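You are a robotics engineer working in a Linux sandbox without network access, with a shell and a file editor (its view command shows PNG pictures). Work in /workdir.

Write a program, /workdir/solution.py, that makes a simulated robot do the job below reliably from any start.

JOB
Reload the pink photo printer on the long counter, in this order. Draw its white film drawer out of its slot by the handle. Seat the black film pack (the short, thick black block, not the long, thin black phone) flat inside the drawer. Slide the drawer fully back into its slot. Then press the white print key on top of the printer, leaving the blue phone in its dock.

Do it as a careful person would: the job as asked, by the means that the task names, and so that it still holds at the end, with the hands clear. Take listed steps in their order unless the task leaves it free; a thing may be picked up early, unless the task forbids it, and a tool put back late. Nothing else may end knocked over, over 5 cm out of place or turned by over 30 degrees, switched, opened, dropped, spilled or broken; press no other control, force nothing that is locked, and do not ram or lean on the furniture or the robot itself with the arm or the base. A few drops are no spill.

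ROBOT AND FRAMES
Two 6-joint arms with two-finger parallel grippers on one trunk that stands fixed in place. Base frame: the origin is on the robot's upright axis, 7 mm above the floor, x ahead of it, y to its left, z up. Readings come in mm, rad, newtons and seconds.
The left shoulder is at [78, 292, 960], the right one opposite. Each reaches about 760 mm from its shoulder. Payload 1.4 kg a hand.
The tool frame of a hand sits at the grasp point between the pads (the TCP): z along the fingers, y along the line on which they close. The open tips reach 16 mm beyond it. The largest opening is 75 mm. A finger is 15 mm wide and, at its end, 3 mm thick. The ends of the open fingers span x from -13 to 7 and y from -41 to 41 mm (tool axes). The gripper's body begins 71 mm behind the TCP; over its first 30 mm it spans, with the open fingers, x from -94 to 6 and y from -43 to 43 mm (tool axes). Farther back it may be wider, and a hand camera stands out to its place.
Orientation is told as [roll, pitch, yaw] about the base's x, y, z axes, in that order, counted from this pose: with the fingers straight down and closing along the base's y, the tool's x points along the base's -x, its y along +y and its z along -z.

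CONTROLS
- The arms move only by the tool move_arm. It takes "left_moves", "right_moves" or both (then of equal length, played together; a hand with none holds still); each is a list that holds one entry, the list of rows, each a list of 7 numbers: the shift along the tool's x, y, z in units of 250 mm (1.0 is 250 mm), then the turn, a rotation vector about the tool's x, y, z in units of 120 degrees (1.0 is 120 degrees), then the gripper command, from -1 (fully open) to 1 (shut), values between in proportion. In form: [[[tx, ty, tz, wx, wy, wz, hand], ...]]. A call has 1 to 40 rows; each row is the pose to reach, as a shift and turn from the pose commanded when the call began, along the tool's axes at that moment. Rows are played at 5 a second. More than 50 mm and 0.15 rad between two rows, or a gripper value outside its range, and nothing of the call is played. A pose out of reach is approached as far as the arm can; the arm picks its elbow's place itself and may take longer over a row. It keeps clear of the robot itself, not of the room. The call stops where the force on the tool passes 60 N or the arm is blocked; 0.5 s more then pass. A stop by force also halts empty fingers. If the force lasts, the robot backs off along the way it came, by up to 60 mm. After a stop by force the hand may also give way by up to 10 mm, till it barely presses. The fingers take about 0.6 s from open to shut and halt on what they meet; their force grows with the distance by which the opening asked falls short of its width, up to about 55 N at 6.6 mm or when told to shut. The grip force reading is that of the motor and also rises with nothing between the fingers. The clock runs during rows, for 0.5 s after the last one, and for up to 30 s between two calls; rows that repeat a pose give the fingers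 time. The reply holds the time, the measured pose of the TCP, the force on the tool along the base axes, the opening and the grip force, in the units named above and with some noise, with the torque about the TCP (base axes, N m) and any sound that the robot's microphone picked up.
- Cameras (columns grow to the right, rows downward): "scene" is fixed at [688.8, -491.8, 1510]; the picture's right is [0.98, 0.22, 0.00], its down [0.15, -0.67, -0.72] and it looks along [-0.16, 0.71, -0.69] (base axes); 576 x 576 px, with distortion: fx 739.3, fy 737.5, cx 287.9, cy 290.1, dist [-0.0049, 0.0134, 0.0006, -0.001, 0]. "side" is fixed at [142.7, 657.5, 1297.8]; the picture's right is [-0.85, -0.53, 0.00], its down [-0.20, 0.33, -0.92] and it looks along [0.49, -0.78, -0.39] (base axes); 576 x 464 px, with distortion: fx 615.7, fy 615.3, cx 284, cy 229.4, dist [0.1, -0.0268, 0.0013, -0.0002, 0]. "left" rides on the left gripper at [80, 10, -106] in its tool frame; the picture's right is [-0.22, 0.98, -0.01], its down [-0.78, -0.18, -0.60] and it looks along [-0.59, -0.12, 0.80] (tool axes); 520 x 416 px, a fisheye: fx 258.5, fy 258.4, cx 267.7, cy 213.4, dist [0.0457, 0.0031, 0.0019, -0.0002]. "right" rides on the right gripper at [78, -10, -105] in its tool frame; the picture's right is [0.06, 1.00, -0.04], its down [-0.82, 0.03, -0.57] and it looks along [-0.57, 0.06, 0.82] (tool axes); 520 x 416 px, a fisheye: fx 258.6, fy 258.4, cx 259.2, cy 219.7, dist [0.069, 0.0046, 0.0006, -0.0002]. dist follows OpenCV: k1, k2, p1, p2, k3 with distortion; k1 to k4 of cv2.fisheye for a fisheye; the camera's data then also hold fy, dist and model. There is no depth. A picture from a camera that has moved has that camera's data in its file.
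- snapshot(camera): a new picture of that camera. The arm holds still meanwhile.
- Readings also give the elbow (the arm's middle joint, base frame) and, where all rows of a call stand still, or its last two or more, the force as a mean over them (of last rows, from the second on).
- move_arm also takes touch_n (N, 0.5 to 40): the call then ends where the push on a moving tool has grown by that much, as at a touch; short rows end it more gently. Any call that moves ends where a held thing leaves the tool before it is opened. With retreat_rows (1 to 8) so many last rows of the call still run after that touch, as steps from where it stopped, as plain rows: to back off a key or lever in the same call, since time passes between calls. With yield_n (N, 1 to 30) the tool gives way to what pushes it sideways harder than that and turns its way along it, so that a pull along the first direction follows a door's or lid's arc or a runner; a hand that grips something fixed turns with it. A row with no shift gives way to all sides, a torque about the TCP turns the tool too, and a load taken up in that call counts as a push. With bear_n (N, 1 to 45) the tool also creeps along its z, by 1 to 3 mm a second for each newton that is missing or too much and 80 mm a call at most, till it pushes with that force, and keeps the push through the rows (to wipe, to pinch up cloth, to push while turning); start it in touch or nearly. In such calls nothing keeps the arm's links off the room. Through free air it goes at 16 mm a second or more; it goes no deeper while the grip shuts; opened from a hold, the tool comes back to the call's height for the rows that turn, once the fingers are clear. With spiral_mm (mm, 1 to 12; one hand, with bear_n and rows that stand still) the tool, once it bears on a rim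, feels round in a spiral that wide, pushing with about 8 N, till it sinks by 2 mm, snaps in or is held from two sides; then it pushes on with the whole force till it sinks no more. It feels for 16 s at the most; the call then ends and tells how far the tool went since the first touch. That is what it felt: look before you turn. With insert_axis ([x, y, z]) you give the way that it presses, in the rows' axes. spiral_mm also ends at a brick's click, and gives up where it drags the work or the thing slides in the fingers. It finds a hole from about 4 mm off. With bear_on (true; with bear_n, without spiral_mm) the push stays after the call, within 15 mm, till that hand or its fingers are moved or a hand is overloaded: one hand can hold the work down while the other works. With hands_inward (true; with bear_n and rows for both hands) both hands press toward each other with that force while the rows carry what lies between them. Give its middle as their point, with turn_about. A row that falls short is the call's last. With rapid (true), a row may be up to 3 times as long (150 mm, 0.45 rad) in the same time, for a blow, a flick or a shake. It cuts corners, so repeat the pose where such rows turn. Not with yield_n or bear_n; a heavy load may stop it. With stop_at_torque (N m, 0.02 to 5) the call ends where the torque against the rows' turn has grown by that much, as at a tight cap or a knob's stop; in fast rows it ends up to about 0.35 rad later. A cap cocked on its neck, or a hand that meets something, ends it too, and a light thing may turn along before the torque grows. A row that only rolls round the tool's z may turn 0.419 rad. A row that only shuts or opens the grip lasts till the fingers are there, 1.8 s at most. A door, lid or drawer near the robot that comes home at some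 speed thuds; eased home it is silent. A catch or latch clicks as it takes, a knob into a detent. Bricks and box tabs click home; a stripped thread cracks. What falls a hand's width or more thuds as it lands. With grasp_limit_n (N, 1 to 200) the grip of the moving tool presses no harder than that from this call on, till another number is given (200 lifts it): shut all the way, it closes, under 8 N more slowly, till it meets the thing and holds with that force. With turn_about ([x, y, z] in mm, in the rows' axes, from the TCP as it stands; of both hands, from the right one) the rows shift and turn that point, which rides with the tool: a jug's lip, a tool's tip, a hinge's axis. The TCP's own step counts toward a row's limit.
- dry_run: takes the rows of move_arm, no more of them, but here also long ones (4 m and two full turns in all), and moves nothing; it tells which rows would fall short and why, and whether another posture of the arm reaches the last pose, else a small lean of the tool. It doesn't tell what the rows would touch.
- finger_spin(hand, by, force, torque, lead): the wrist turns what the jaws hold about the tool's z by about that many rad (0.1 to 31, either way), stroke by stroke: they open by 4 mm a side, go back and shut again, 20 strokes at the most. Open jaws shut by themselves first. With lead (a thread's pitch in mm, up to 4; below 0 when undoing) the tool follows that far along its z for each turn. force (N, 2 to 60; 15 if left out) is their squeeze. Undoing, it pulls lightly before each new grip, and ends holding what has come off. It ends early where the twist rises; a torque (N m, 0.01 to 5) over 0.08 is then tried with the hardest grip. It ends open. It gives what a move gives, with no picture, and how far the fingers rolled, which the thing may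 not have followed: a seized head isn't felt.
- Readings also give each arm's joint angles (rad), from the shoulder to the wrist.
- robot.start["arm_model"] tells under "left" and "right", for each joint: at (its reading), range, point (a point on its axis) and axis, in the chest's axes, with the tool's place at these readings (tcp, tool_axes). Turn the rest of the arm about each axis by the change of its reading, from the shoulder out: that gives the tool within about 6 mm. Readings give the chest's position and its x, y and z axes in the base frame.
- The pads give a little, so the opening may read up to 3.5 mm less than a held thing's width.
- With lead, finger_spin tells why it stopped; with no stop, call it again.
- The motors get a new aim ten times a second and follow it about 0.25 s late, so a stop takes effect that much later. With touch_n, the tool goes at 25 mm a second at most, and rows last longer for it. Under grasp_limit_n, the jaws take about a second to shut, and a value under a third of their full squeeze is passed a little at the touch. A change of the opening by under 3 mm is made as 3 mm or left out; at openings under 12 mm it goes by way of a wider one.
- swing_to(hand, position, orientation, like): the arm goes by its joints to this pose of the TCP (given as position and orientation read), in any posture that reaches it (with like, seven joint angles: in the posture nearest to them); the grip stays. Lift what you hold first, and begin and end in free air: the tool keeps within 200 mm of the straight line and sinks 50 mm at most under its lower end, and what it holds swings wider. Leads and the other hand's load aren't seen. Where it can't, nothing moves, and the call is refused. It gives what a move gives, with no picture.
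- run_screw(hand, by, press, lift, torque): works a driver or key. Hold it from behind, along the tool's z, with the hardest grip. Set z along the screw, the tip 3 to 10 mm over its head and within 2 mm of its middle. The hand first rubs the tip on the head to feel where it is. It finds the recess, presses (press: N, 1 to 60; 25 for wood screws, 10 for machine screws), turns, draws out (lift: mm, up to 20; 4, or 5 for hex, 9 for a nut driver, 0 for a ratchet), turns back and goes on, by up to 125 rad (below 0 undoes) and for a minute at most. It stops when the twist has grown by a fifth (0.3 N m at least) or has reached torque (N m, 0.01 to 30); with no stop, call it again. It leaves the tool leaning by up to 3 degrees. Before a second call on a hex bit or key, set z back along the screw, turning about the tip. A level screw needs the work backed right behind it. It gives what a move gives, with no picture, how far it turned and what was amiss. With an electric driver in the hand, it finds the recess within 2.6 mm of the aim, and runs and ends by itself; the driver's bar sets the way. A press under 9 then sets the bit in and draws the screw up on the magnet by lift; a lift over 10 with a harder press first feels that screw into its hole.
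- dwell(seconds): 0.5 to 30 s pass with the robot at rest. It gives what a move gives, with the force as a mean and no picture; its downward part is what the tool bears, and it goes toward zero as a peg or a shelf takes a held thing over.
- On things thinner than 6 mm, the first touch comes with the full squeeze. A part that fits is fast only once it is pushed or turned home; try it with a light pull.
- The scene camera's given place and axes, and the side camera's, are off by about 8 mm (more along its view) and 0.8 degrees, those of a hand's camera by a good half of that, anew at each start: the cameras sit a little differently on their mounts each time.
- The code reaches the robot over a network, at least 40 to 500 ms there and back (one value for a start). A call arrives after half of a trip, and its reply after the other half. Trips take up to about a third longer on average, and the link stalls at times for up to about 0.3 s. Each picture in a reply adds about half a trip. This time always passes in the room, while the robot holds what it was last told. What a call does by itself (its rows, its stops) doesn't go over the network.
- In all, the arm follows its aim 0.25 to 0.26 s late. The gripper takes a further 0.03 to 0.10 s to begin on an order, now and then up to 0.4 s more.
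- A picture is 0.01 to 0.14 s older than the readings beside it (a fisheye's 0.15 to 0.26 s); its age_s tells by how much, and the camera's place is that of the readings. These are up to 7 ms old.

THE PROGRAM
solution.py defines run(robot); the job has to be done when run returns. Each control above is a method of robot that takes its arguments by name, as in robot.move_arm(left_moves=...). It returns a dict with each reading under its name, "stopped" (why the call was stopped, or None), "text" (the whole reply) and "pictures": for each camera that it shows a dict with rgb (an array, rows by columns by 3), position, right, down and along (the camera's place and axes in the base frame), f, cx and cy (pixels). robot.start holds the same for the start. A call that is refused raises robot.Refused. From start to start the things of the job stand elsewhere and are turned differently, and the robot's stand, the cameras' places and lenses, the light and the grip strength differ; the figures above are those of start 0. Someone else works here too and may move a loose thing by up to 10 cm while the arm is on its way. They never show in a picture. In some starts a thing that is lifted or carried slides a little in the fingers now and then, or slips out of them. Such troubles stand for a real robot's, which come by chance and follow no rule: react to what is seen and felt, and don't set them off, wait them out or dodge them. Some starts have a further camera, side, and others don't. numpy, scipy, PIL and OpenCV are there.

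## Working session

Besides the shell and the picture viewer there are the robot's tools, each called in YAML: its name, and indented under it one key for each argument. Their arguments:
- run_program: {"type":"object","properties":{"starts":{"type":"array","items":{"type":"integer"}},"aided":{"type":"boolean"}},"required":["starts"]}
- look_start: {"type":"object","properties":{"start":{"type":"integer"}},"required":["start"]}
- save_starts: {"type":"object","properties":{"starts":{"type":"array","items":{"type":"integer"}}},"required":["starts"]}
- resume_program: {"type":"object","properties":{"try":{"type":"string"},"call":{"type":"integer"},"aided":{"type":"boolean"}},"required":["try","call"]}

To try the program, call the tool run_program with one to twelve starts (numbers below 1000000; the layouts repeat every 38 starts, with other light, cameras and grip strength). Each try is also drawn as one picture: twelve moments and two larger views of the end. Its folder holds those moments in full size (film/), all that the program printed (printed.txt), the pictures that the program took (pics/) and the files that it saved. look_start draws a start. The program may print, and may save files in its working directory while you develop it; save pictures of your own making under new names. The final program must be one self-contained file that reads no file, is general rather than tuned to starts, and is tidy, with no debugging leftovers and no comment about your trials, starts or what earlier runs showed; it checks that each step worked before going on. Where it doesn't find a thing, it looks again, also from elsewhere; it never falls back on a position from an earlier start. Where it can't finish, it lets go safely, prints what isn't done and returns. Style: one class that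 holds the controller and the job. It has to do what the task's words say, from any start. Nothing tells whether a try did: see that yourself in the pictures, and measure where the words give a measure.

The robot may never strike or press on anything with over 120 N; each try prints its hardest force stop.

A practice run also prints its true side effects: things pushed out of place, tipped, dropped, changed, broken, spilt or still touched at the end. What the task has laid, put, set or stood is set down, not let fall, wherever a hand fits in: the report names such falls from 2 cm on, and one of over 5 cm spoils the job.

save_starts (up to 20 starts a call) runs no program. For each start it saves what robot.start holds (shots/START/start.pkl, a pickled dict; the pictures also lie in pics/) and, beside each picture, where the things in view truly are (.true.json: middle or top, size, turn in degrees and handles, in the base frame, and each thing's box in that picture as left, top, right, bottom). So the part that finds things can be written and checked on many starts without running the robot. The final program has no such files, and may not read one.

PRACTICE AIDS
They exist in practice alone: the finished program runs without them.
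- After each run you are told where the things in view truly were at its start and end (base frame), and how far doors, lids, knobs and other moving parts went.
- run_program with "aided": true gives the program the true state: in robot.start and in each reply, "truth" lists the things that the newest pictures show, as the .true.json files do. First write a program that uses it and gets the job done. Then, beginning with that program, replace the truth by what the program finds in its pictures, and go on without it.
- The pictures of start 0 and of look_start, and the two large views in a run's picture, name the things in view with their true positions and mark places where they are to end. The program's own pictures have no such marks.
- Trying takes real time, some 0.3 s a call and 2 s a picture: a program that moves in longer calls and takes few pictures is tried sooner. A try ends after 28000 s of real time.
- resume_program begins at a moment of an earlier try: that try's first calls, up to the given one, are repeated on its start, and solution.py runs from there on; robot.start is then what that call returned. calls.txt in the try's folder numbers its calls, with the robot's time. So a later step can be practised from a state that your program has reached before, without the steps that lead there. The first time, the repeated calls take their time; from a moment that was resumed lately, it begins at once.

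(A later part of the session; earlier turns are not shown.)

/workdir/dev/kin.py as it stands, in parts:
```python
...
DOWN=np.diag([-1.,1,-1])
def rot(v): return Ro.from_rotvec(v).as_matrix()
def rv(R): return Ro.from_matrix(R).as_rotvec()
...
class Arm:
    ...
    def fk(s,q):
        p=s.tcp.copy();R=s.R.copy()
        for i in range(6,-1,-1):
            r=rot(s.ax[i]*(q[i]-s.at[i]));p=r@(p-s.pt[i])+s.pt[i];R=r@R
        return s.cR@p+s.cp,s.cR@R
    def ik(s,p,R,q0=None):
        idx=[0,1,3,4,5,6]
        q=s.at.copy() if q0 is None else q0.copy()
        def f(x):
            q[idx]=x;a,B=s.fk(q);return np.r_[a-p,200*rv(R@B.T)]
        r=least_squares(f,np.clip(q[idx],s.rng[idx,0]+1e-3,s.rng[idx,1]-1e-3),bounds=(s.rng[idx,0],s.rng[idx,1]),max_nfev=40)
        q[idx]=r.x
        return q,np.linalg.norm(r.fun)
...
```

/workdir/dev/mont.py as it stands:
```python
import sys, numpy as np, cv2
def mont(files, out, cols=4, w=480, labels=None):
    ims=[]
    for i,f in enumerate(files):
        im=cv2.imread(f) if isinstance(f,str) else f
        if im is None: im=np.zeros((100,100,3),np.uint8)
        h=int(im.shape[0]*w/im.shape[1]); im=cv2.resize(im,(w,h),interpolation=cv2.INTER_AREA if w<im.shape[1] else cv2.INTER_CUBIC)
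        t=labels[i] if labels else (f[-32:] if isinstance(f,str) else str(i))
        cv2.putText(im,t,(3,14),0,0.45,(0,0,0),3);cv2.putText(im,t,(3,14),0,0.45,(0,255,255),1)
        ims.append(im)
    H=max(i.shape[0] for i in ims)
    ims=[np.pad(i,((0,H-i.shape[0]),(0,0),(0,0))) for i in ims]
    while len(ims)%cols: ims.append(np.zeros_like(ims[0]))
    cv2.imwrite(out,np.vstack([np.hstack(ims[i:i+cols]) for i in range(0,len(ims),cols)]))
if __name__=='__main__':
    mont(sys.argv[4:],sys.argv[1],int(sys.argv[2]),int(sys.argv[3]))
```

```bash
cd /workdir; grep -E '^[0-9]+ t ' runs/003_start9/printed.txt | head -24 | cut -c1-200; python3 - <<'E'
import pickle,re
for s in (9,2):
  L=pickle.load(open(f'runs/003_start{s}/log.pkl','rb'))
  for i,(n,k,r) in enumerate(L):
    ex=[l for l in r['text'].split('\n') if not re.match(r'(time_s|left_|right_|chest|taken|left joints|right joints)',l)]
    if ex: print(i,ex)
  for i in range(26,56):
    if i<len(L) and L[i][0]=='move_arm': print(i,L[i][2]['left_joint angles'],L[i][2]['right_joint angles'])
E
python3 dev/mont.py view/a.png 4 500 $(ls runs/003_start9/pics/*.png | tail -n +7 | head -20)
```

```text
1 t 2.3 left to [ 480.  150. 1000.] err [-3.3 -2.3  3.3] [-0.5   0.22  0.15] F [-10.0, 4.1, -4.8] w 75.0 0.0 None []
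2 t 6.4 left to [664.23 110.6  858.1 ] err [-1.53 -1.3  10.4 ] [-0.28 -0.36  0.3 ] F [-2.8, 0.1, 1.9] w 24.2 0.0 None []
3 t 7.3 left to [665.76 111.91 847.7 ] err [-1.16 -1.81  9.2 ] [-0.22 -0.25  0.29] F [-4.1, 0.5, 2.2] w 24.2 0.1 None []
5 t 8.6 left to [684.26 106.35 839.  ] err [-2.86 -0.05  4.2 ] [-0.21 -0.14  0.27] F [-13.7, 5.5, 0.4] w 24.2 0.1 None []
6 t 9.6 left to [687.12 106.39 834.81] err [-2.02 -0.89  5.39] [-0.28 -0.36  0.3 ] F [-8.8, 3.9, 0.3] w 24.2 0.1 None []
7 t 10.5 left to [686.29 107.24 833.61] err [-0.99 -1.24  6.59] [-0.28 -0.36  0.3 ] F [-3.8, 1.5, 0.5] w 24.2 0.2 None []
8 t 11.5 left to [685.25 107.58 832.42] err [ 0.15 -1.58  7.98] [-0.34 -0.36  0.3 ] F [-0.6, 0.0, 1.0] w 24.2 0.0 None []
9 t 12.4 left to [684.11 107.93 831.02] err [ 1.29 -1.53  8.28] [-0.34 -0.36  0.3 ] F [-2.5, -0.1, 2.7] w 24.2 0.0 None []
11 t 14.1 left to [695.71 103.91 828.09] err [-0.01 -1.41  5.91] [-0.34 -0.41  0.31] F [-15.1, 4.6, 1.9] w 24.2 0.1 None []
12 t 15.1 left to [695.72 105.32 822.18] err [-0.32 -2.92  8.92] [-0.23 -0.36  0.3 ] F [-7.5, 2.8, 2.0] w 24.2 0.0 None []
13 t 16.0 left to [696.02 106.84 819.18] err [ 1.38 -2.04 11.12] [-0.35 -0.53  0.33] F [-4.2, 0.8, 2.5] w 24.2 0.0 None []
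14 t 17.1 left to [694.33 105.95 816.97] err [ 1.07 -1.05  9.33] [-0.23 -0.36  0.3 ] F [1.3, -0.4, 1.1] w 24.2 0.1 None []
15 t 18.1 left to [694.64 104.96 818.76] err [ 0.36 -0.76  7.54] [-0.23 -0.36  0.3 ] F [-6.6, 1.7, 1.1] w 24.2 0.0 None []
16 t 19.2 left to [695.35 104.67 820.55] err [0.55 0.33 6.65] [-0.23 -0.36  0.3 ] F [-8.5, 2.9, -0.5] w 24.2 0.2 None []
19 t 21.8 left to [695.35 104.67 820.55] err [ 1.05 -0.67  7.35] [-0.2  -0.71  0.18] F [-2.5, 0.9, 1.3] w 6.1 60.1 None []
21 t 24.5 left to [655.4  102.68 820.55] err [10.6  -2.18  7.35] [-0.84 -2.64 -0.29] F [14.3, -5.5, -0.1] w 6.1 59.9 None []
23 t 28.2 left to [595.47  99.68 820.55] err [12.73 -1.08  6.45] [-0.78 -2.59 -0.36] F [7.2, -2.3, -0.1] w 6.1 60.0 None []
25 t 30.7 left to [575.5   98.68 820.55] err [11.9  -1.08  6.45] [-0.77 -2.48 -0.37] F [5.9, -1.9, 0.0] w 6.1 60.2 None []
29 t 33.5 left to [587.4  97.6 827. ] err [-5.9 -0.4 -5.1] [0.38 1.56 0.18] F [4.6, -1.4, -1.4] w 24.1 0.1 None []
30 t 34.6 left to [558.79 103.68 854.28] err [-7.99 -0.68 -9.78] [0.63 2.39 0.18] F [5.6, -2.9, -2.8] w 24.1 0.1 None []
32 t 36.3 left to [558.79 103.68 904.28] err [-10.09   0.82 -15.18] [1.11 3.2  0.13] F [1.4, 0.7, -2.7] w 24.1 0.0 None []
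34 t 38.4 left to [671.04  81.53 880.  ] err [-9.54 -0.53 -2.  ] [0.64 1.56 0.64] F [-7.2, 2.7, 0.5] w 74.9 0.0 None []
36 t 40.9 left to [670.04 101.5  920.  ] err [-11.04  -7.3  -20.4 ] [ 11.24  -0.67 -12.98] F [-3.1, 0.1, 0.5] w 74.9 0.1 None []
38 t 43.2 left to [670.04 101.5  940.  ] err [-13.74  -7.6  -30.1 ] [ 18.36   0.28 -28.18] F [-3.3, 1.9, 0.5] w 74.9 0.1 None []
36 ['left hand out of reach, approached as far as the arm can: row 7 (row 7: the arm is stretched; short by 6.0 mm and 0.105 rad)']
38 ['left hand out of reach, approached as far as the arm can: row 6 (row 6: the arm is stretched; short by 4.0 mm and 0.105 rad)']
48 ["left hand out of reach, approached as far as the arm can: row 4 (row 4: the arm can't take that pose from this posture; short by 7.0 mm and 0.035 rad)"]
53 ["right hand out of reach, approached as far as the arm can: row 12 (row 12: the arm can't take that pose from this posture; short by 24.0 mm and 0.07 rad)"]
55 ["right hand out of reach, approached as far as the arm can: row 4 (row 4: the arm can't take that pose from this posture; short by 14.0 mm and 0.035 rad)"]
29 [0.506, 0.771, 0.0, 1.724, -0.171, 1.785, -1.19] [0.005, 0.468, 0.0, 1.63, 1.044, 1.578, -0.003]
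30 [0.527, 0.634, 0.0, 1.854, -0.141, 1.798, -1.173] [0.005, 0.468, 0.0, 1.63, 1.044, 1.578, -0.003]
32 [0.527, 0.532, 0.0, 1.798, 0.03, 1.798, -1.173] [0.005, 0.468, 0.0, 1.63, 1.044, 1.578, -0.003]
34 [0.445, 1.082, 0.0, 0.778, 0.621, 1.693, -1.244] [0.005, 0.468, 0.0, 1.63, 1.044, 1.578, -0.003]
36 [0.4, 1.25, 0.0, 0.3, 0.935, 1.662, -0.712] [0.005, 0.468, 0.0, 1.63, 1.044, 1.578, -0.003]
38 [0.403, 1.243, 0.0, 0.278, 0.925, 1.778, -0.237] [0.005, 0.468, 0.0, 1.63, 1.044, 1.578, -0.003]
40 [0.387, 1.061, 0.0, 0.824, 0.578, 1.775, -0.243] [0.005, 0.468, 0.0, 1.63, 1.044, 1.578, -0.003]
42 [0.37, 1.054, 0.0, 0.911, 0.473, 1.766, -0.255] [0.005, 0.468, 0.0, 1.63, 1.044, 1.578, -0.003]
44 [0.286, 1.272, 0.0, 0.325, 0.906, 1.534, 0.279] [0.005, 0.468, 0.0, 1.63, 1.044, 1.578, -0.003]
46 [0.197, 1.122, 0.0, 0.719, 0.66, 1.471, 1.08] [0.005, 0.468, 0.0, 1.63, 1.044, 1.578, -0.003]
48 [0.14, 1.183, 0.0, 0.3, 1.124, 1.471, 0.695] [0.005, 0.468, 0.0, 1.63, 1.044, 1.578, -0.003]
52 [0.138, 1.183, 0.0, 0.3, 1.124, 1.473, 0.695] [0.049, 0.447, 0.0, 1.192, 1.497, 1.574, 0.047]
53 [0.138, 1.183, 0.0, 0.3, 1.124, 1.473, 0.695] [0.412, 1.051, 0.0, 0.328, 1.356, 1.517, -0.122]
55 [0.138, 1.183, 0.0, 0.3, 1.124, 1.473, 0.695] [0.454, 1.182, 0.0, 0.293, 1.065, 1.435, -0.168]
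30 ['left hand out of reach, approached as far as the arm can: row 5 (row 5: the arm is stretched; short by 5.0 mm and 0.105 rad)']
47 ["right hand out of reach, approached as far as the arm can: row 12 (row 12: the arm can't take that pose from this posture; short by 23.0 mm and 0.07 rad)"]
49 ["right hand out of reach, approached as far as the arm can: row 4 (row 4: the arm can't take that pose from this posture; short by 13.0 mm and 0.035 rad)"]
26 [0.52, 0.565, 0.0, 1.768, 0.026, 1.791, -1.189] [0.702, 0.162, 0.0, 1.464, 1.504, 1.576, 0.7]
28 [0.436, 1.148, 0.0, 0.682, 0.667, 1.682, -1.216] [0.702, 0.162, 0.0, 1.464, 1.504, 1.576, 0.7]
30 [0.405, 1.283, 0.0, 0.318, 0.892, 1.656, -0.866] [0.702, 0.162, 0.0, 1.464, 1.504, 1.576, 0.7]
32 [0.412, 1.279, 0.0, 0.286, 0.866, 1.838, -0.115] [0.702, 0.162, 0.0, 1.464, 1.504, 1.576, 0.7]
34 [0.401, 1.11, 0.0, 0.771, 0.527, 1.834, -0.12] [0.702, 0.162, 0.0, 1.464, 1.504, 1.576, 0.7]
36 [0.386, 1.11, 0.0, 0.845, 0.4, 1.827, -0.136] [0.702, 0.162, 0.0, 1.464, 1.504, 1.576, 0.7]
38 [0.293, 1.239, 0.0, 0.464, 0.756, 1.576, 0.445] [0.702, 0.162, 0.0, 1.464, 1.504, 1.576, 0.7]
40 [0.215, 1.072, 0.0, 0.878, 0.466, 1.517, 1.253] [0.702, 0.162, 0.0, 1.464, 1.504, 1.576, 0.7]
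42 [0.035, 0.682, 0.0, 0.792, 1.365, 1.745, -0.382] [0.702, 0.162, 0.0, 1.464, 1.504, 1.576, 0.7]
46 [0.035, 0.682, 0.0, 0.792, 1.365, 1.745, -0.382] [0.052, 0.44, 0.0, 1.197, 1.484, 1.578, 0.056]
47 [0.035, 0.682, 0.0, 0.792, 1.365, 1.745, -0.382] [0.415, 1.023, 0.0, 0.382, 1.325, 1.517, -0.117]
49 [0.035, 0.682, 0.0, 0.792, 1.365, 1.745, -0.382] [0.456, 1.194, 0.0, 0.264, 1.087, 1.435, -0.162]
```

View /workdir/view/a.png

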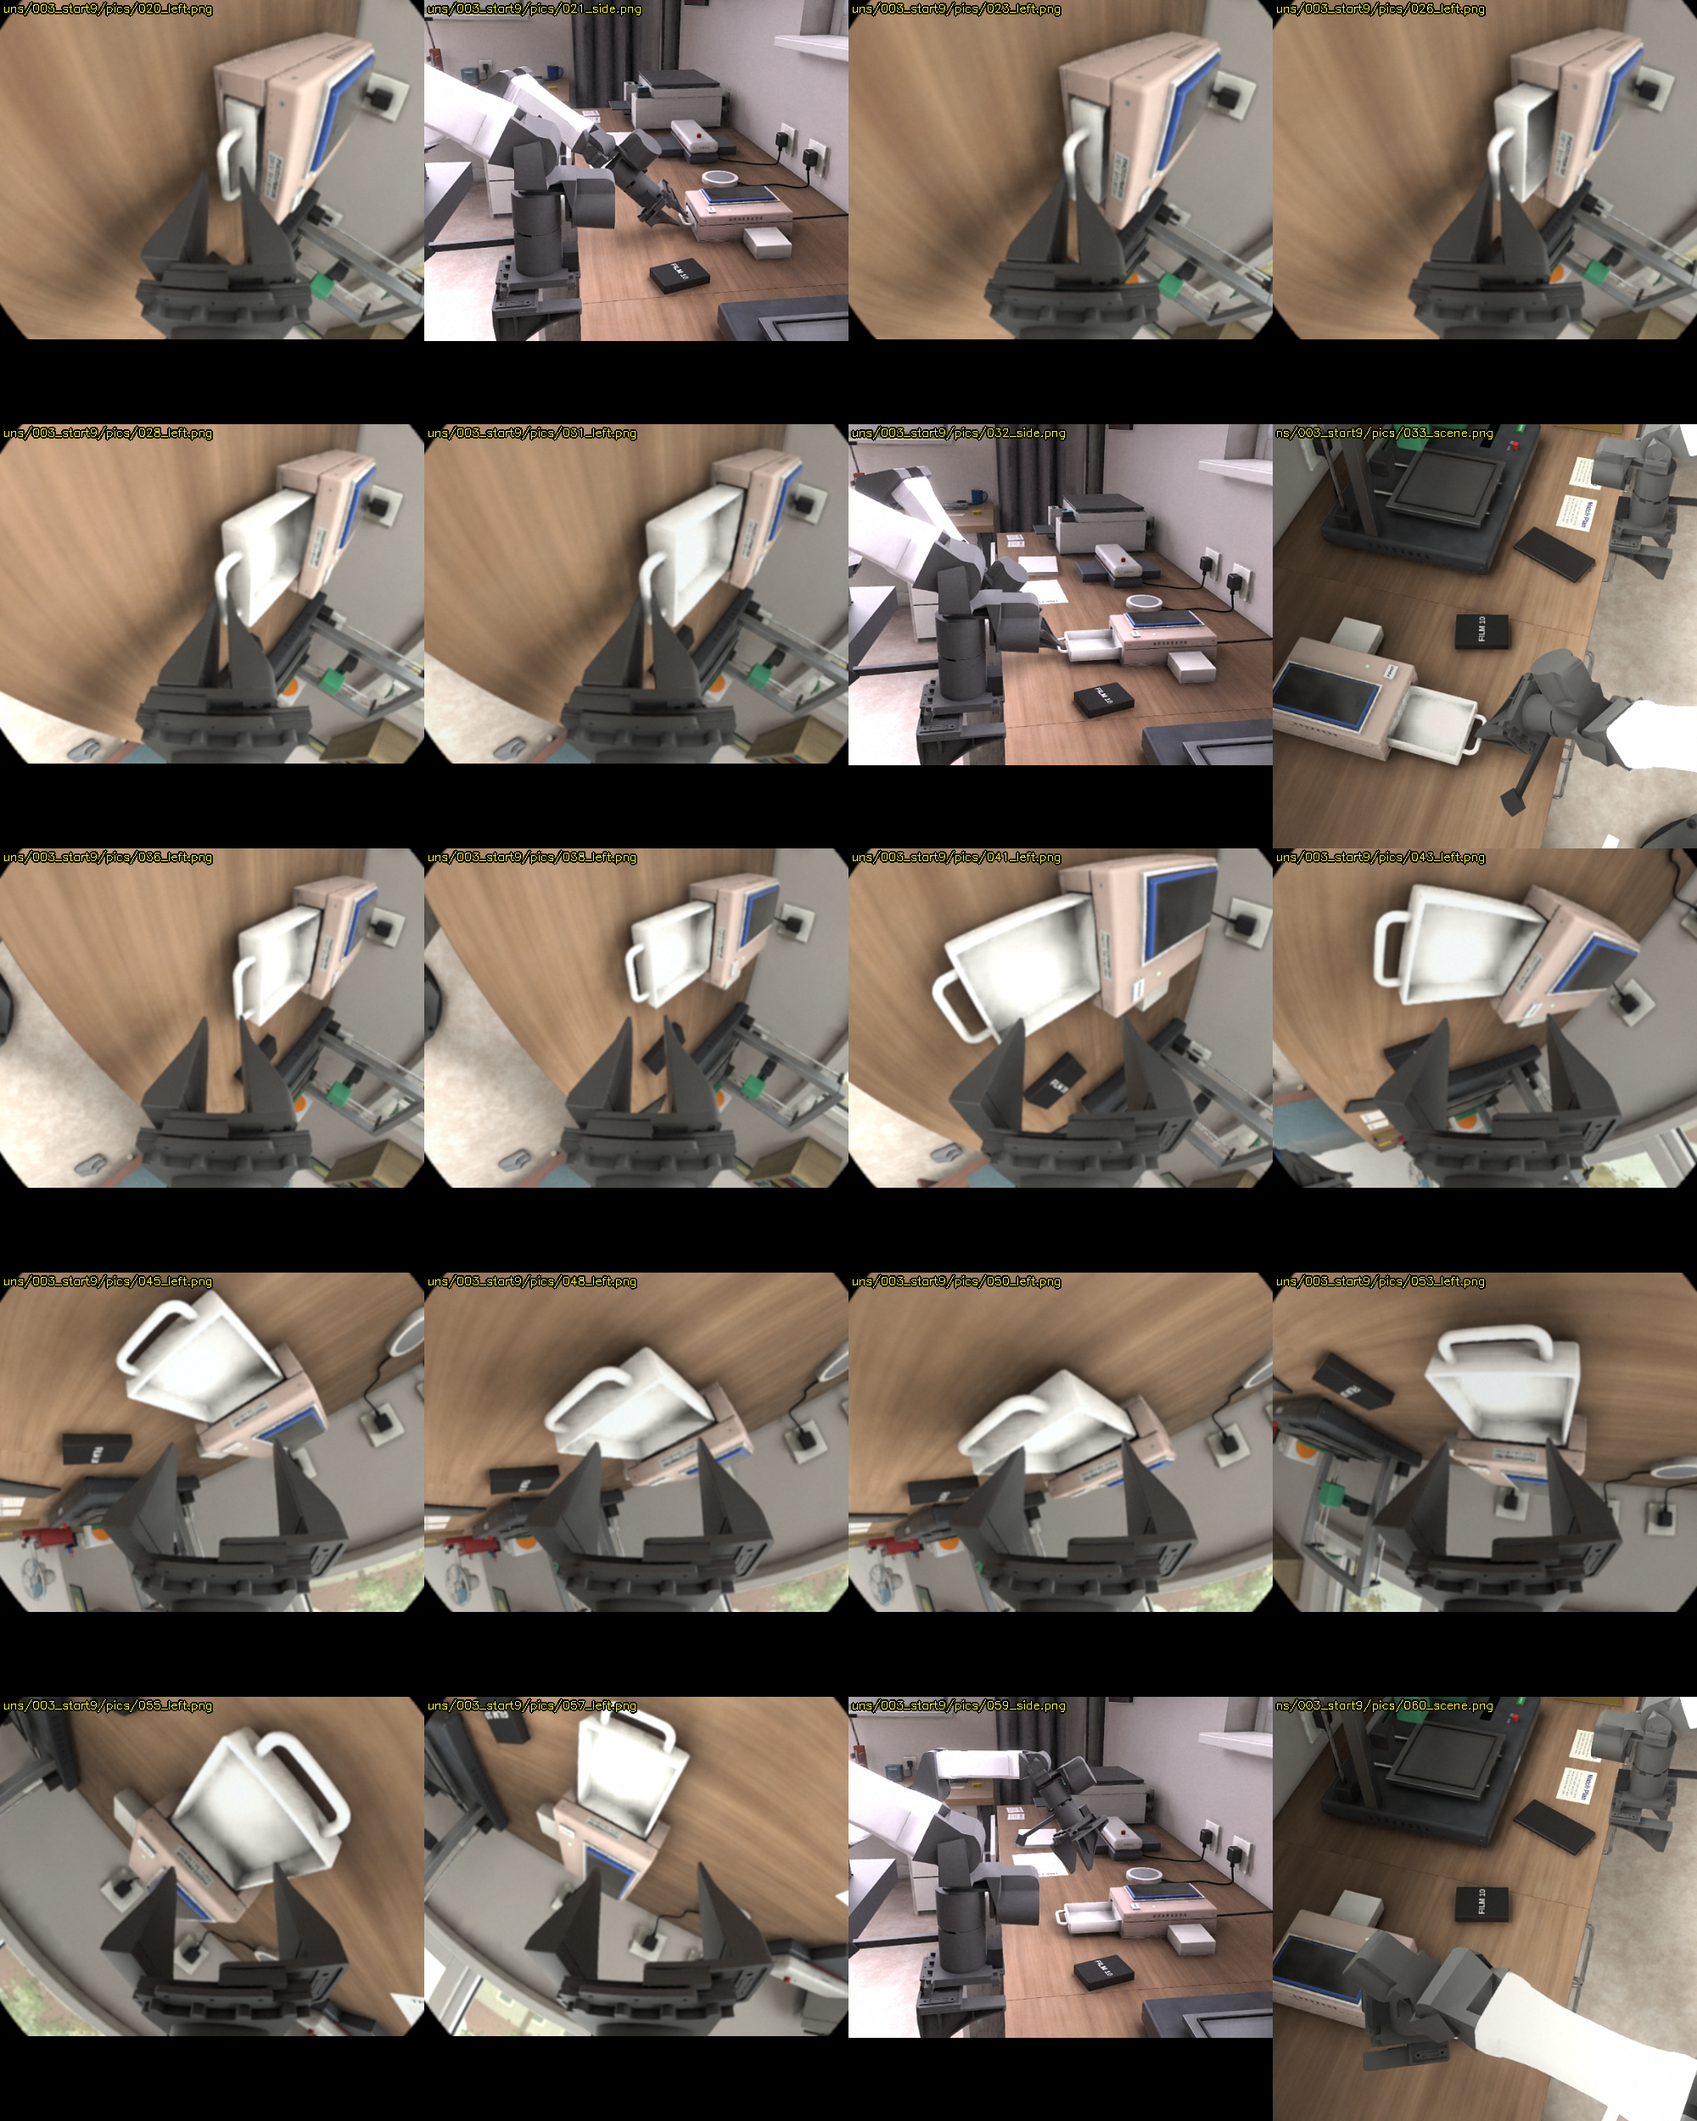

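```bash
cd /workdir; cat > dev/stiff.py <<'E'
import sys; sys.path.insert(0,'/workdir/dev')
from lib0 import *
from kin import Arm
idx=[0,1,3,4,5,6]
def jac(A,q):
    p,R=A.fk(q);J=[]
    for i in idx:
        d=q.copy();d[i]+=1e-5;a,B=A.fk(d);J.append(np.r_[(a-p)/1000,rv(B@R.T)]/1e-5)
    return np.array(J).T
D=[];T=[]
np.set_printoptions(precision=3,suppress=True,linewidth=200)
for f,N in (('002_start9',19),('003_start9',20),('003_start2',14)):
    L=pickle.load(open(f'runs/{f}/log.pkl','rb'));st=L[0][2];A=Arm(st,'left')
    p=np.array(st['left_position']);R=Ro.from_euler('xyz',st['left_orientation']).as_matrix()@DOWN;ql=np.array(st['left_joint angles'])
    for n,k,r in L[1:N]:
        if n!='move_arm':continue
        row=np.array(k['left_moves'][0][-1]);p=p+R@row[:3]*250;R=R@rot(row[3:6]*np.radians(120))
        q=np.array(r['left_joint angles']);qc,e=A.ik(p,R,q)
        tau=jac(A,q).T@np.r_[r['left_ft_force'],r['left_ft_torque']]
        print('dq',np.round((q-ql)[idx]*1000).astype(int),'lag',np.round((qc-q)[idx]*1000).astype(int),'tau',np.round(-tau,2),'fk',np.round(A.fk(q)[0]-r['left_position'],1));ql=q
        D.append((qc-q)[idx]);T.append(-tau)
D=np.array(D);T=np.array(T)
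for j in range(6): print(j,np.polyfit(D[:,j],T[:,j],1),np.corrcoef(D[:,j],T[:,j])[0,1])
E
python3 dev/stiff.py
```

```text
dq [ -84  587 -747  -89   78  -93] lag [ -8   3  11 -11   2  -8] tau [ 0.15 -1.77 -3.29 -2.99  0.01  0.1 ] fk [-0.3 -0.7 -0.2]
dq [  23  244 -185 -391  122  -26] lag [ 2 11 -7  0  5 -1] tau [ 0.4   1.68  2.24  2.   -0.06 -0.11] fk [ 0.  -0.5  0.2]
dq [ -14   65  159 -314   14  -31] lag [ -2  13 -12   5   6  -4] tau [-0.18  1.19  2.2   2.02  0.08 -0.2 ] fk [-0.  -0.1 -0.4]
dq [   50  -229   676  -628  -129 -1602] lag [  0 -19   4  -2  -6  -4] tau [-0.03 -0.71 -0.27 -0.07  0.05 -0.09] fk [ 0.2  0.6 -0.4]
dq [ -84   19 -191  144  -63 1326] lag [ -6   9  -3   2 -11   8] tau [ 0.37 -0.01 -1.6  -1.34 -0.14  0.02] fk [-0.2 -0.2 -0.1]
dq [ -90  -47  290 -220  -75 1691] lag [ -5 -16   1   1  -4   5] tau [ 0.01 -0.18  1.42  0.82 -0.21 -0.11] fk [ 0.1 -0.5  0.8]
dq [ -88  581 -734  -93   73  -91] lag [ -4   9  -2  -7   7 -10] tau [ 0.25 -1.62 -3.04 -2.78 -0.07  0.13] fk [-0.   0.  -0.2]
dq [   65   240   422 -1232    70 -1590] lag [ -5  22  -2 -14  -6  -8] tau [-0.37  0.89  0.08 -0.16 -0.11 -0.1 ] fk [-0.2 -0.4 -0.1]
dq [ -4  24   0 -24  -4  -2] lag [ -4  18   3 -15  -5  -8] tau [-0.41  0.83 -0.25 -0.43 -0.15 -0.09] fk [ 0.2 -0.2  0.6]
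dq [  -5  101 -136   38   -3   -3] lag [ -3  19 -22   5  -5  -8] tau [ 0.82 -1.36 -3.4  -2.32 -0.71 -0.45] fk [-0.  -0.5 -0.3]
dq [ -2  21 -26   2  -2  -2] lag [ -4  17 -17   5  -4  -8] tau [ 0.77 -0.96 -2.25 -1.57 -0.52 -0.28] fk [ 0.  -0.2 -0.5]
dq [-1  0  0  0  0  0] lag [-3 14 -5 -4 -5 -8] tau [ 0.31 -0.16 -0.79 -0.6  -0.31 -0.15] fk [ 0.  -0.  -0.5]
dq [ 0 -2  1 -2  0  0] lag [ -3  13   6 -10  -5  -8] tau [-0.05  0.5   0.2  -0.   -0.07 -0.04] fk [ 0.2 -0.2  0.5]
dq [ 0  2  2 -3  0 -2] lag [ -3   7  16 -16  -4  -6] tau [-0.46  1.34  0.43 -0.04 -0.15 -0.01] fk [ 0.1 -0.5  0.1]
dq [   0   65 -105   40    0    0] lag [-4 10 -2 -2 -5 -7] tau [-0.01 -0.63 -2.84 -2.21 -0.61 -0.45] fk [-0.3 -0.8 -0.3]
dq [-2  5 -1 -4 -2  0] lag [ -5  12  10 -15  -5  -9] tau [ 0.38  0.23 -1.13 -1.05 -0.51 -0.17] fk [0.6 0.2 0.4]
dq [-4  3  1 -7 -1 -3] lag [ -3  13  15 -18  -6  -8] tau [-0.27  0.99 -0.07 -0.38 -0.2  -0.05] fk [-0.1 -0.   0. ]
dq [  0  -1  16 -12   0   2] lag [ -1  11  13 -17  -4  -8] tau [ 0.03  0.78  0.67  0.3  -0.    0.04] fk [0.3 0.5 0.1]
dq [2 0 0 2 0 0] lag [ -1  11   5 -11  -3  -7] tau [-0.17 -0.16 -1.16 -0.93 -0.24 -0.19] fk [-0.   0.1 -0.2]
dq [-2  0 -3  2  0  0] lag [ 1 12 -2 -5 -3 -7] tau [ 0.22 -1.39 -2.26 -1.47 -0.32 -0.32] fk [-0.2  0.4 -0.3]
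dq [ 2  0  1 -9  1 -7] lag [-1 12 -3  4 -4  0] tau [ 0.13  0.53 -0.07 -0.19 -0.18 -0.1 ] fk [ 0.4 -0.2  0.4]
dq [-344  534 -686 -100   80 -352] lag [-6  9 -3  0  2 -6] tau [-0.23 -1.7  -3.16 -2.82  0.14  0.12] fk [ 0.4 -0.2  0.3]
dq [   65   294   346 -1199    67 -1592] lag [-4 12 -2 -8 -6 -8] tau [ 0.61 -0.67 -2.2  -1.58 -0.55 -0.28] fk [ 0.  -0.5 -0.2]
dq [ -2  12   2 -10  -2  -2] lag [-4 13 -7 -8 -5 -7] tau [ 0.04  0.36  0.06 -0.06 -0.1  -0.05] fk [-0.4 -0.2 -0.7]
dq [  -7  113 -161   37   -7   -7] lag [ -2  15 -15   7  -2  -4] tau [ 0.89 -0.71 -2.86 -2.19 -0.81 -0.41] fk [ 0.1  0.2 -0.2]
dq [-2 11 -3  0 -2 -2] lag [ -3  16 -12  -4  -2  -4] tau [ 0.62 -0.34 -2.51 -2.04 -0.75 -0.37] fk [ 0.1  0.2 -0.5]
dq [  -2   75 -128   40    0    0] lag [-2 14 -7  6 -3 -5] tau [-0.29 -0.47 -0.69 -0.48 -0.05 -0.14] fk [0.1 0.8 0.1]
dq [ -3   3   5 -12  -3  -1] lag [-2 15  9 -7 -2 -6] tau [-0.43  2.38  1.5   0.57 -0.06  0.11] fk [ 0.2 -0.3  0.4]
dq [  0   0  14 -13   0   0] lag [ -1  16  11 -12  -2  -5] tau [-0.91  2.46  1.7   0.7   0.16  0.1 ] fk [ 0.2  0.  -0.1]
dq [  0   0   4 -17   3 -34] lag [-1 16  7  5 -5 29] tau [-0.3   0.88  0.36  0.05 -0.15  0.34] fk [0.2 0.5 0.4]
0 [-10.725   0.031] -0.05189539909220091
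1 [29.713 -0.248] 0.22352022421813564
2 [64.943 -0.738] 0.3642116627234287
3 [-12.079  -0.766] -0.07257424645017316
4 [20.082 -0.159] 0.29775738155726234
5 [10.256 -0.062] 0.4025873620416024
```

```bash
cd /workdir; python3 - <<'E'
import sys; sys.path.insert(0,'dev')
from lib0 import *
import glob
def crop(f,x0,y0,w,h): return cv2.imread(f)[y0:y0+h,x0:x0+w]
a=sorted(glob.glob('runs/003_start2/pics/*left.png'));print(a)
ims=[crop('runs/002_start9/pics/011_left.png',210,5,240,200),crop(a[1],220,20,264,220),crop('runs/003_start9/pics/041_left.png',90,0,360,300),crop(a[10],90,0,360,300),crop('runs/003_start9/pics/033_scene.png',0,240,300,250),crop('runs/002_start9/pics/008_left.png',180,105,180,150)]
mont(ims,'view/a.png',3,640)
E
```

```text
['runs/003_start2/pics/000_left.png', 'runs/003_start2/pics/005_left.png', 'runs/003_start2/pics/008_left.png', 'runs/003_start2/pics/013_left.png', 'runs/003_start2/pics/017_left.png', 'runs/003_start2/pics/019_left.png', 'runs/003_start2/pics/022_left.png', 'runs/003_start2/pics/024_left.png', 'runs/003_start2/pics/029_left.png', 'runs/003_start2/pics/031_left.png', 'runs/003_start2/pics/034_left.png', 'runs/003_start2/pics/036_left.png', 'runs/003_start2/pics/039_left.png', 'runs/003_start2/pics/041_left.png', 'runs/003_start2/pics/043_left.png', 'runs/003_start2/pics/046_left.png', 'runs/003_start2/pics/048_left.png', 'runs/003_start2/pics/051_left.png']
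```

View /workdir/view/a.png

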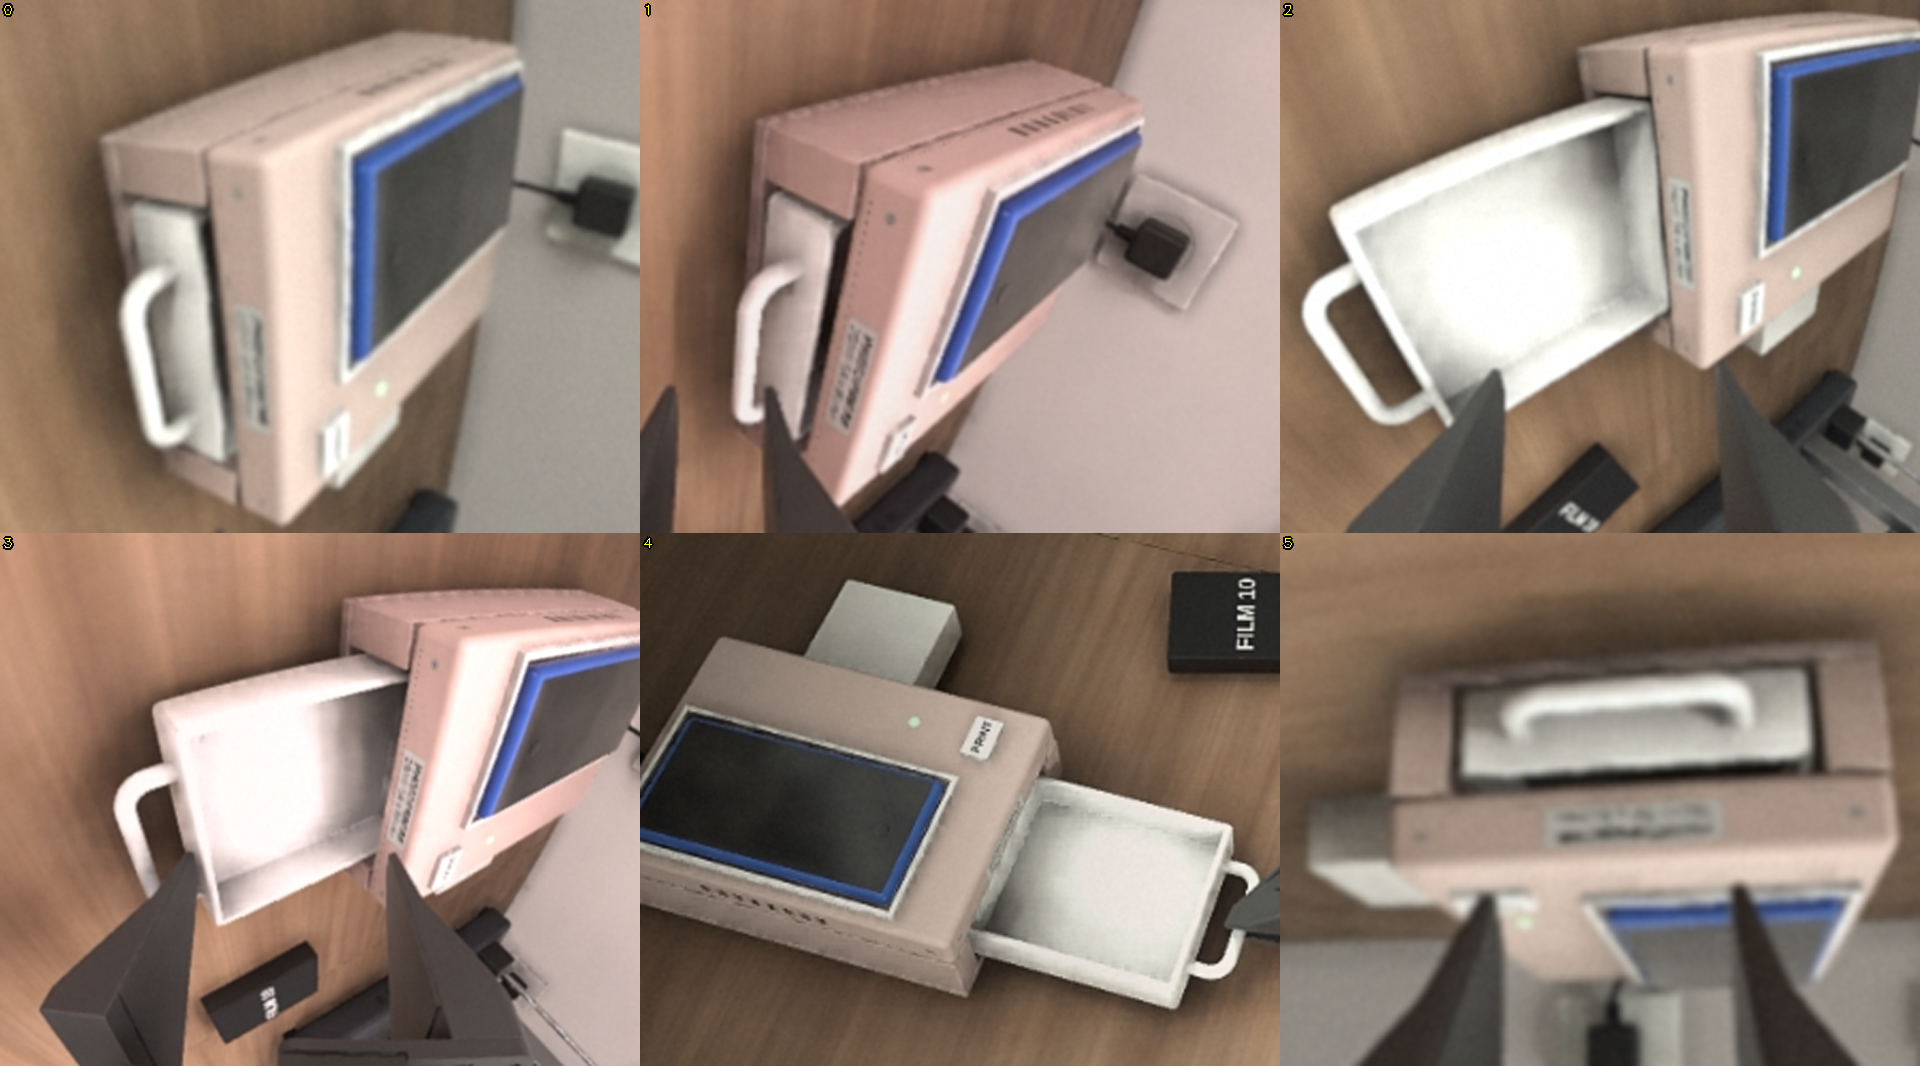

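```bash
cd /workdir; cat > dev/mot.py <<'E'
import pickle, re
import cv2
import numpy as np
from scipy.spatial.transform import Rotation
np.set_printoptions(precision=1,suppress=True,linewidth=200)
HANDS = ("left", "right")
DOWN = np.diag([-1.0, 1.0, -1.0, 1.0])
JOINTS = [0, 1, 3, 4, 5, 6]
FRICTION = np.array([0.004, 0.014, 0.010, 0.009, 0.005, 0.007])
STIFFNESS = np.array([80.0, 80.0, 80.0, 10.0, 10.0, 10.0])

def rot(v): return Rotation.from_rotvec(v).as_matrix()
def rotvec(R): return Rotation.from_matrix(R).as_rotvec()
def unit(v): return v / (np.linalg.norm(v, axis=-1, keepdims=True) + 1e-12)
def pose(p=(0,0,0), R=np.eye(3)):
    T=np.eye(4);T[:3,:3]=R;T[:3,3]=p;return T
def shift(x=0,y=0,z=0): return pose((x,y,z))
def turn(x=0,y=0,z=0): return pose(R=rot(np.radians([x,y,z])))
inv=np.linalg.inv
def apply(T,P): return np.asarray(P)@T[:3,:3].T+T[:3,3]
def blend(A,B,s):
    T=np.tile(np.eye(4),(len(s),1,1))
    T[:,:3,3]=A[:3,3]+np.outer(s,B[:3,3]-A[:3,3])
    T[:,:3,:3]=A[:3,:3]@rot(np.outer(s,rotvec(A[:3,:3].T@B[:3,:3])))
    return T
def tool(yaw,tilt,roll=0): return turn(z=yaw)@turn(y=-tilt)@DOWN@turn(z=roll)

class X:
    def __init__(s,robot):
        s.robot=robot;st=robot.start;s.last=dict(st);s.log=[('start',{},st,'')];s.T={};s.note(st)
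        chest=pose(st['chest position'],np.array(st['chest axes']).T)
        s.arm={}
        for h in HANDS:
            m={k:np.array(v,float) for k,v in st['arm_model'][h].items()}
            lim=m['range'][JOINTS]+[0.04,-0.04];lim[2,0]=0.36
            s.arm[h]=dict(at=m['at'][JOINTS],lim=lim,point=apply(chest,m['point'][JOINTS]),axis=unit(m['axis'][JOINTS]@chest[:3,:3].T),tool=chest@pose(m['tcp'],rot(rotvec(m['tool_axes'].T))))
        s.cmd={h:s.read(h) for h in HANDS};s.width={h:75. for h in HANDS};s.qc={h:s.joints(h) for h in HANDS};s.tag=''
    def note(s,r):
        for t in r.get('truth',[]) or []:
            if 'top' not in t: s.T[t['name']]=t
    def call(s,n,**k):
        r=getattr(s.robot,n)(**k);s.log.append((n,k,r,s.tag));s.note(r)
        ex=[l for l in r['text'].split('\n') if not re.match(r'(time_s|left_|right_|chest|taken|left joints|right joints)',l)]
        if ex: print('   !!',ex)
        if 'time_s' in r: s.last.update(r)
        return r
    def read(s,h): return pose(s.last[h+'_position'],Rotation.from_euler('xyz',s.last[h+'_orientation']).as_matrix())@DOWN
    def joints(s,h): return s.ik(h,s.read(h)[None],np.array(s.last[h+'_joint angles'])[JOINTS],3,False)[0][0]
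    def fk(s,h,q):
        a=s.arm[h];T=np.tile(np.eye(4),(len(q),1,1));axes=[];points=[]
        for i in range(6):
            axes.append(T[:,:3,:3]@a['axis'][i]);points.append(T[:,:3,:3]@a['point'][i]+T[:,:3,3])
            S=np.tile(np.eye(4),(len(q),1,1));S[:,:3,:3]=rot(np.outer(q[:,i]-a['at'][i],a['axis'][i]));S[:,:3,3]=a['point'][i]-S[:,:3,:3]@a['point'][i]
            T=T@S
        T=T@a['tool'];axes=np.stack(axes,1);points=np.stack(points,1)
        return T,np.concatenate([np.cross(axes,T[:,None,:3,3]-points),axes],2).transpose(0,2,1)
    def ik(s,h,G,q0=None,n=30,clip=True):
        q=np.zeros((len(G),6))+(np.array([.4,.9,1.1,.6,1.57,0]) if q0 is None else q0);W=np.array([1,1,1,150,150,150.]);lim=s.arm[h]['lim']
        for i in range(n+1):
            T,J=s.fk(h,q);e=np.c_[G[:,:3,3]-T[:,:3,3],rotvec(G[:,:3,:3]@T[:,:3,:3].transpose(0,2,1))]*W;miss=np.linalg.norm(e,axis=1)
            if i==n or miss.max()<.01: break
            J=J*W[:,None];Jt=J.transpose(0,2,1)
            d=np.linalg.solve(Jt@J+np.eye(6)*(1+30*miss)[:,None,None],Jt@e[...,None])[...,0]
            q=q+np.clip(d,-.5,.5)
            if clip:q=np.clip(q,lim[:,0],lim[:,1])
        return q,miss
    def play(s,h,qs,hold=0,**k):
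        P=s.fk(h,np.array(list(qs)+[qs[-1]]*hold))[0]
        for i in range(0,len(P),40):
            D=inv(s.cmd[h])@P[i:i+40]
            rows=np.c_[D[:,:3,3]/250,rotvec(D[:,:3,:3])/np.radians(120),np.full(len(D),1-2*s.width[h]/75)]
            r=s.call('move_arm',**{h+'_moves':[rows.tolist()]},**k);s.cmd[h]=P[i:i+40][-1]
        s.qc[h]=qs[-1]
        return r
    def show(s,h,G,what):
        M=s.read(h);r=s.last
        print(len(s.log)-1,s.tag,what,h[0],G[:3,3],'err',M[:3,3]-G[:3,3],np.degrees(rotvec(M[:3,:3]@G[:3,:3].T)),'lag',np.round(1000*(s.qc[h]-s.joints(h))).astype(int),'F',r[h+'_ft_force'],'w',r[h+'_gripper_width'],'q4',r[h+'_joint angles'][3],'sl',s.T['film drawer']['now'])
    def move(s,h,G,step=25,force=(0,0,0),**k):
        A=s.read(h);D=inv(A)@G;q0=s.joints(h)
        n=int(np.ceil(max(np.linalg.norm(D[:3,3])/step,np.linalg.norm(rotvec(D[:3,:3]))/.08,2)))
        u=np.arange(1,n+1)/n;u=u*u*(3-2*u)
        q,miss=s.ik(h,blend(A,G,u),q0)
        if miss.max()>1: print('   miss',miss.max(),miss[-1])
        lag=np.clip(s.qc[h]-q0,-1.6*FRICTION,1.6*FRICTION);out=[]
        J=s.fk(h,q)[1]
        for a,d,j in zip(q,np.diff(np.r_[[q0],q],axis=0),J):
            lag=lag+(np.sign(d)*FRICTION-lag)*np.minimum(1,abs(d)/.006);out.append(a+lag+np.array(force)@j[:3]/1000/STIFFNESS)
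        s.play(h,out,**k);s.show(h,G,'move')
    def settle(s,h,G,tol=1.5,n=6):
        for i in range(n):
            if np.linalg.norm(s.read(h)[:3,3]-G[:3,3])<tol: break
            q0=s.joints(h);e=s.ik(h,G[None],q0)[0][0]-q0
            s.play(h,[s.qc[h]+e]*2);s.show(h,G,'  set')
    def go(s,h,G,**k): s.move(h,G,**k);s.settle(h,G)
    def grip(s,h,w,**k):
        s.width[h]=w;s.play(h,[s.qc[h]],**k);s.show(h,s.read(h),'grip')
    def snap(s,*cs):
        for c in cs: s.call('snapshot',camera=c)
    def save(s): pickle.dump(s.log,open('log.pkl','wb'))
    def printer(s):
        d=s.T['film drawer'];R=rot([0,0,np.arctan2(-d['axis'][1],-d['axis'][0])])
        return pose((np.array(d['centre'])+R@[-54+d['now'],0,-17]+np.array(d['handles'][0])+R@[20+d['now'],0,-24])/2,R)
    def pack(s):
        t=s.T['film pack'];y=(t['yaw']+180)%180-90
        return shift(*t['centre'])@turn(z=y)
E
cat dev/mot.py - > solution.py <<'E'
def handle_pose(x,h,P,slide):
    sg=1 if h=='left' else -1
    for tilt in range(35,70,2):
        G=shift(-20,0,24)@turn(y=-tilt)@DOWN@turn(z=90*sg)@turn(y=-12)@shift(z=-7)
        q,m=x.ik(h,(P@shift(5)@G)[None])
        if m[0]<.5 and q[0,2]>.6: break
    print('handle tilt',tilt)
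    return P@shift(-slide)@G
def run(robot):
    x=X(robot)
    try:
        P=x.printer();h='left' if P[1,3]>0 else 'right';o='left' if h=='right' else 'right';sg=1 if h=='left' else -1
        park={a:shift(440,200*b,1010)@tool(-15*b,12) for a,b in zip(HANDS,(1,-1))}
        x.tag='survey'
        for a in HANDS: x.move(a,park[a]);x.snap(a)
        x.snap('scene')
        M=x.read(o);x.call('swing_to',hand=o,position=x.last[o+'_position'],orientation=x.last[o+'_orientation'],like=x.last[o+'_joint angles']);x.cmd[o]=M;x.qc[o]=x.ik(o,M[None],x.qc[o])[0][0];x.show(o,M,'swing')
        x.tag='handle';G=handle_pose(x,h,P,0);x.width[h]=24
        x.move(h,shift(z=30)@G@shift(z=-60));x.snap(h)
        x.go(h,G@shift(z=-22));x.snap(h)
        x.go(h,G,step=8);x.grip(h,0);x.snap(h)
        x.tag='pull';x.move(h,P@shift(-111)@inv(P)@x.read(h),step=8,force=(-2,0,0));x.snap(h)
        x.grip(h,22);x.move(h,x.read(h)@shift(z=-30),step=8);x.snap(h);P=x.printer();sl=x.T['film drawer']['now']
        x.move(h,shift(z=70)@x.read(h))
        x.tag='pick';K=x.pack();S=P@shift(57-sl,0,22)
        for tilt in range(25,60):
            g=shift(-22,0,-9+16*np.cos(np.radians(tilt))+7*np.sin(np.radians(tilt))+2)@tool(0,tilt)
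            q,m=x.ik(h,np.array([shift(z=40)@S@g,shift(z=40)@K@g]))
            if m.max()<.5 and q[:,2].min()>.5:break
        print('tilt',tilt,q)
        x.width[h]=75;x.move(h,K@shift(-30,0,70)@g);x.snap(h)
        x.go(h,shift(z=28)@K@g);x.snap(h)
        x.go(h,K@g,step=8);x.snap(h,'side');x.grip(h,0,grasp_limit_n=30);x.grip(h,0,hold=3)
        x.tag='held';x.move(h,shift(z=55)@K@g,step=10);x.snap(h);print(x.T['film pack'])
        x.go(h,shift(z=40)@S@g,step=15);x.snap(h,o,'scene');print(x.T['film pack'],S[:3,3])
        d=S[:3,3]-x.T['film pack']['centre'];G=shift(*d)@x.read(h)
        x.go(h,shift(z=30)@G);x.go(h,shift(z=12)@G,step=5);x.snap(h);print(x.T['film pack'])
        x.move(h,G,step=4);x.snap(h,'side');print(x.T['film pack'])
        x.tag='placed';x.grip(h,72);x.move(h,shift(z=35)@x.read(h),step=6);x.snap(h);print(x.T['film pack'])
        x.move(h,shift(-50,0,40)@x.read(h));x.snap(h,'scene');P=x.printer();sl=x.T['film drawer']['now']
        x.tag='close';G=handle_pose(x,h,P,sl);x.width[h]=24
        x.move(h,shift(z=50)@G@shift(z=-40));x.snap(h)
        x.go(h,G@shift(z=-22));x.snap(h)
        x.go(h,G,step=8);x.grip(h,0);M=x.read(h)
        for d in (sl-8,sl-2,sl+2):
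            x.move(h,P@shift(d)@inv(P)@M,step=8,force=(2,0,0));x.snap(h);print(x.T['film drawer']['now'],x.printer()[:3,3])
        x.grip(h,22);x.move(h,x.read(h)@shift(z=-40),step=8);x.width[h]=0
        x.move(h,shift(z=70)@x.read(h)@shift(z=-10));x.snap(h);P=x.printer()
        x.tag='key'
        for tilt in range(40,85):
            G=P@shift(31,-46,66)@inv(pose(R=P[:3,:3]))@tool(-20*sg,tilt,90*sg)@shift(z=-15)
            q,m=x.ik(h,(shift(z=15)@G)[None])
            if m[0]<.5 and q[0,2]>.5: break
        print('key tilt',tilt)
        x.move(h,shift(-25,0,35)@G);x.snap(h);x.go(h,shift(z=12)@G);x.snap(h)
        x.move(h,G,step=3)
        for f in (1,2,3,4.5,6):
            x.move(h,G,force=(0,0,-f));x.snap(h);print(x.T['photo printer print key']['now'])
        x.snap('side');x.move(h,G,force=(0,0,-3));x.move(h,G);x.move(h,shift(-10,0,30)@G);x.snap(h)
        x.tag='end';x.move(h,park[h]);x.snap(h,'scene')
    finally:
        x.save()
E
```

```text
(no output)
```

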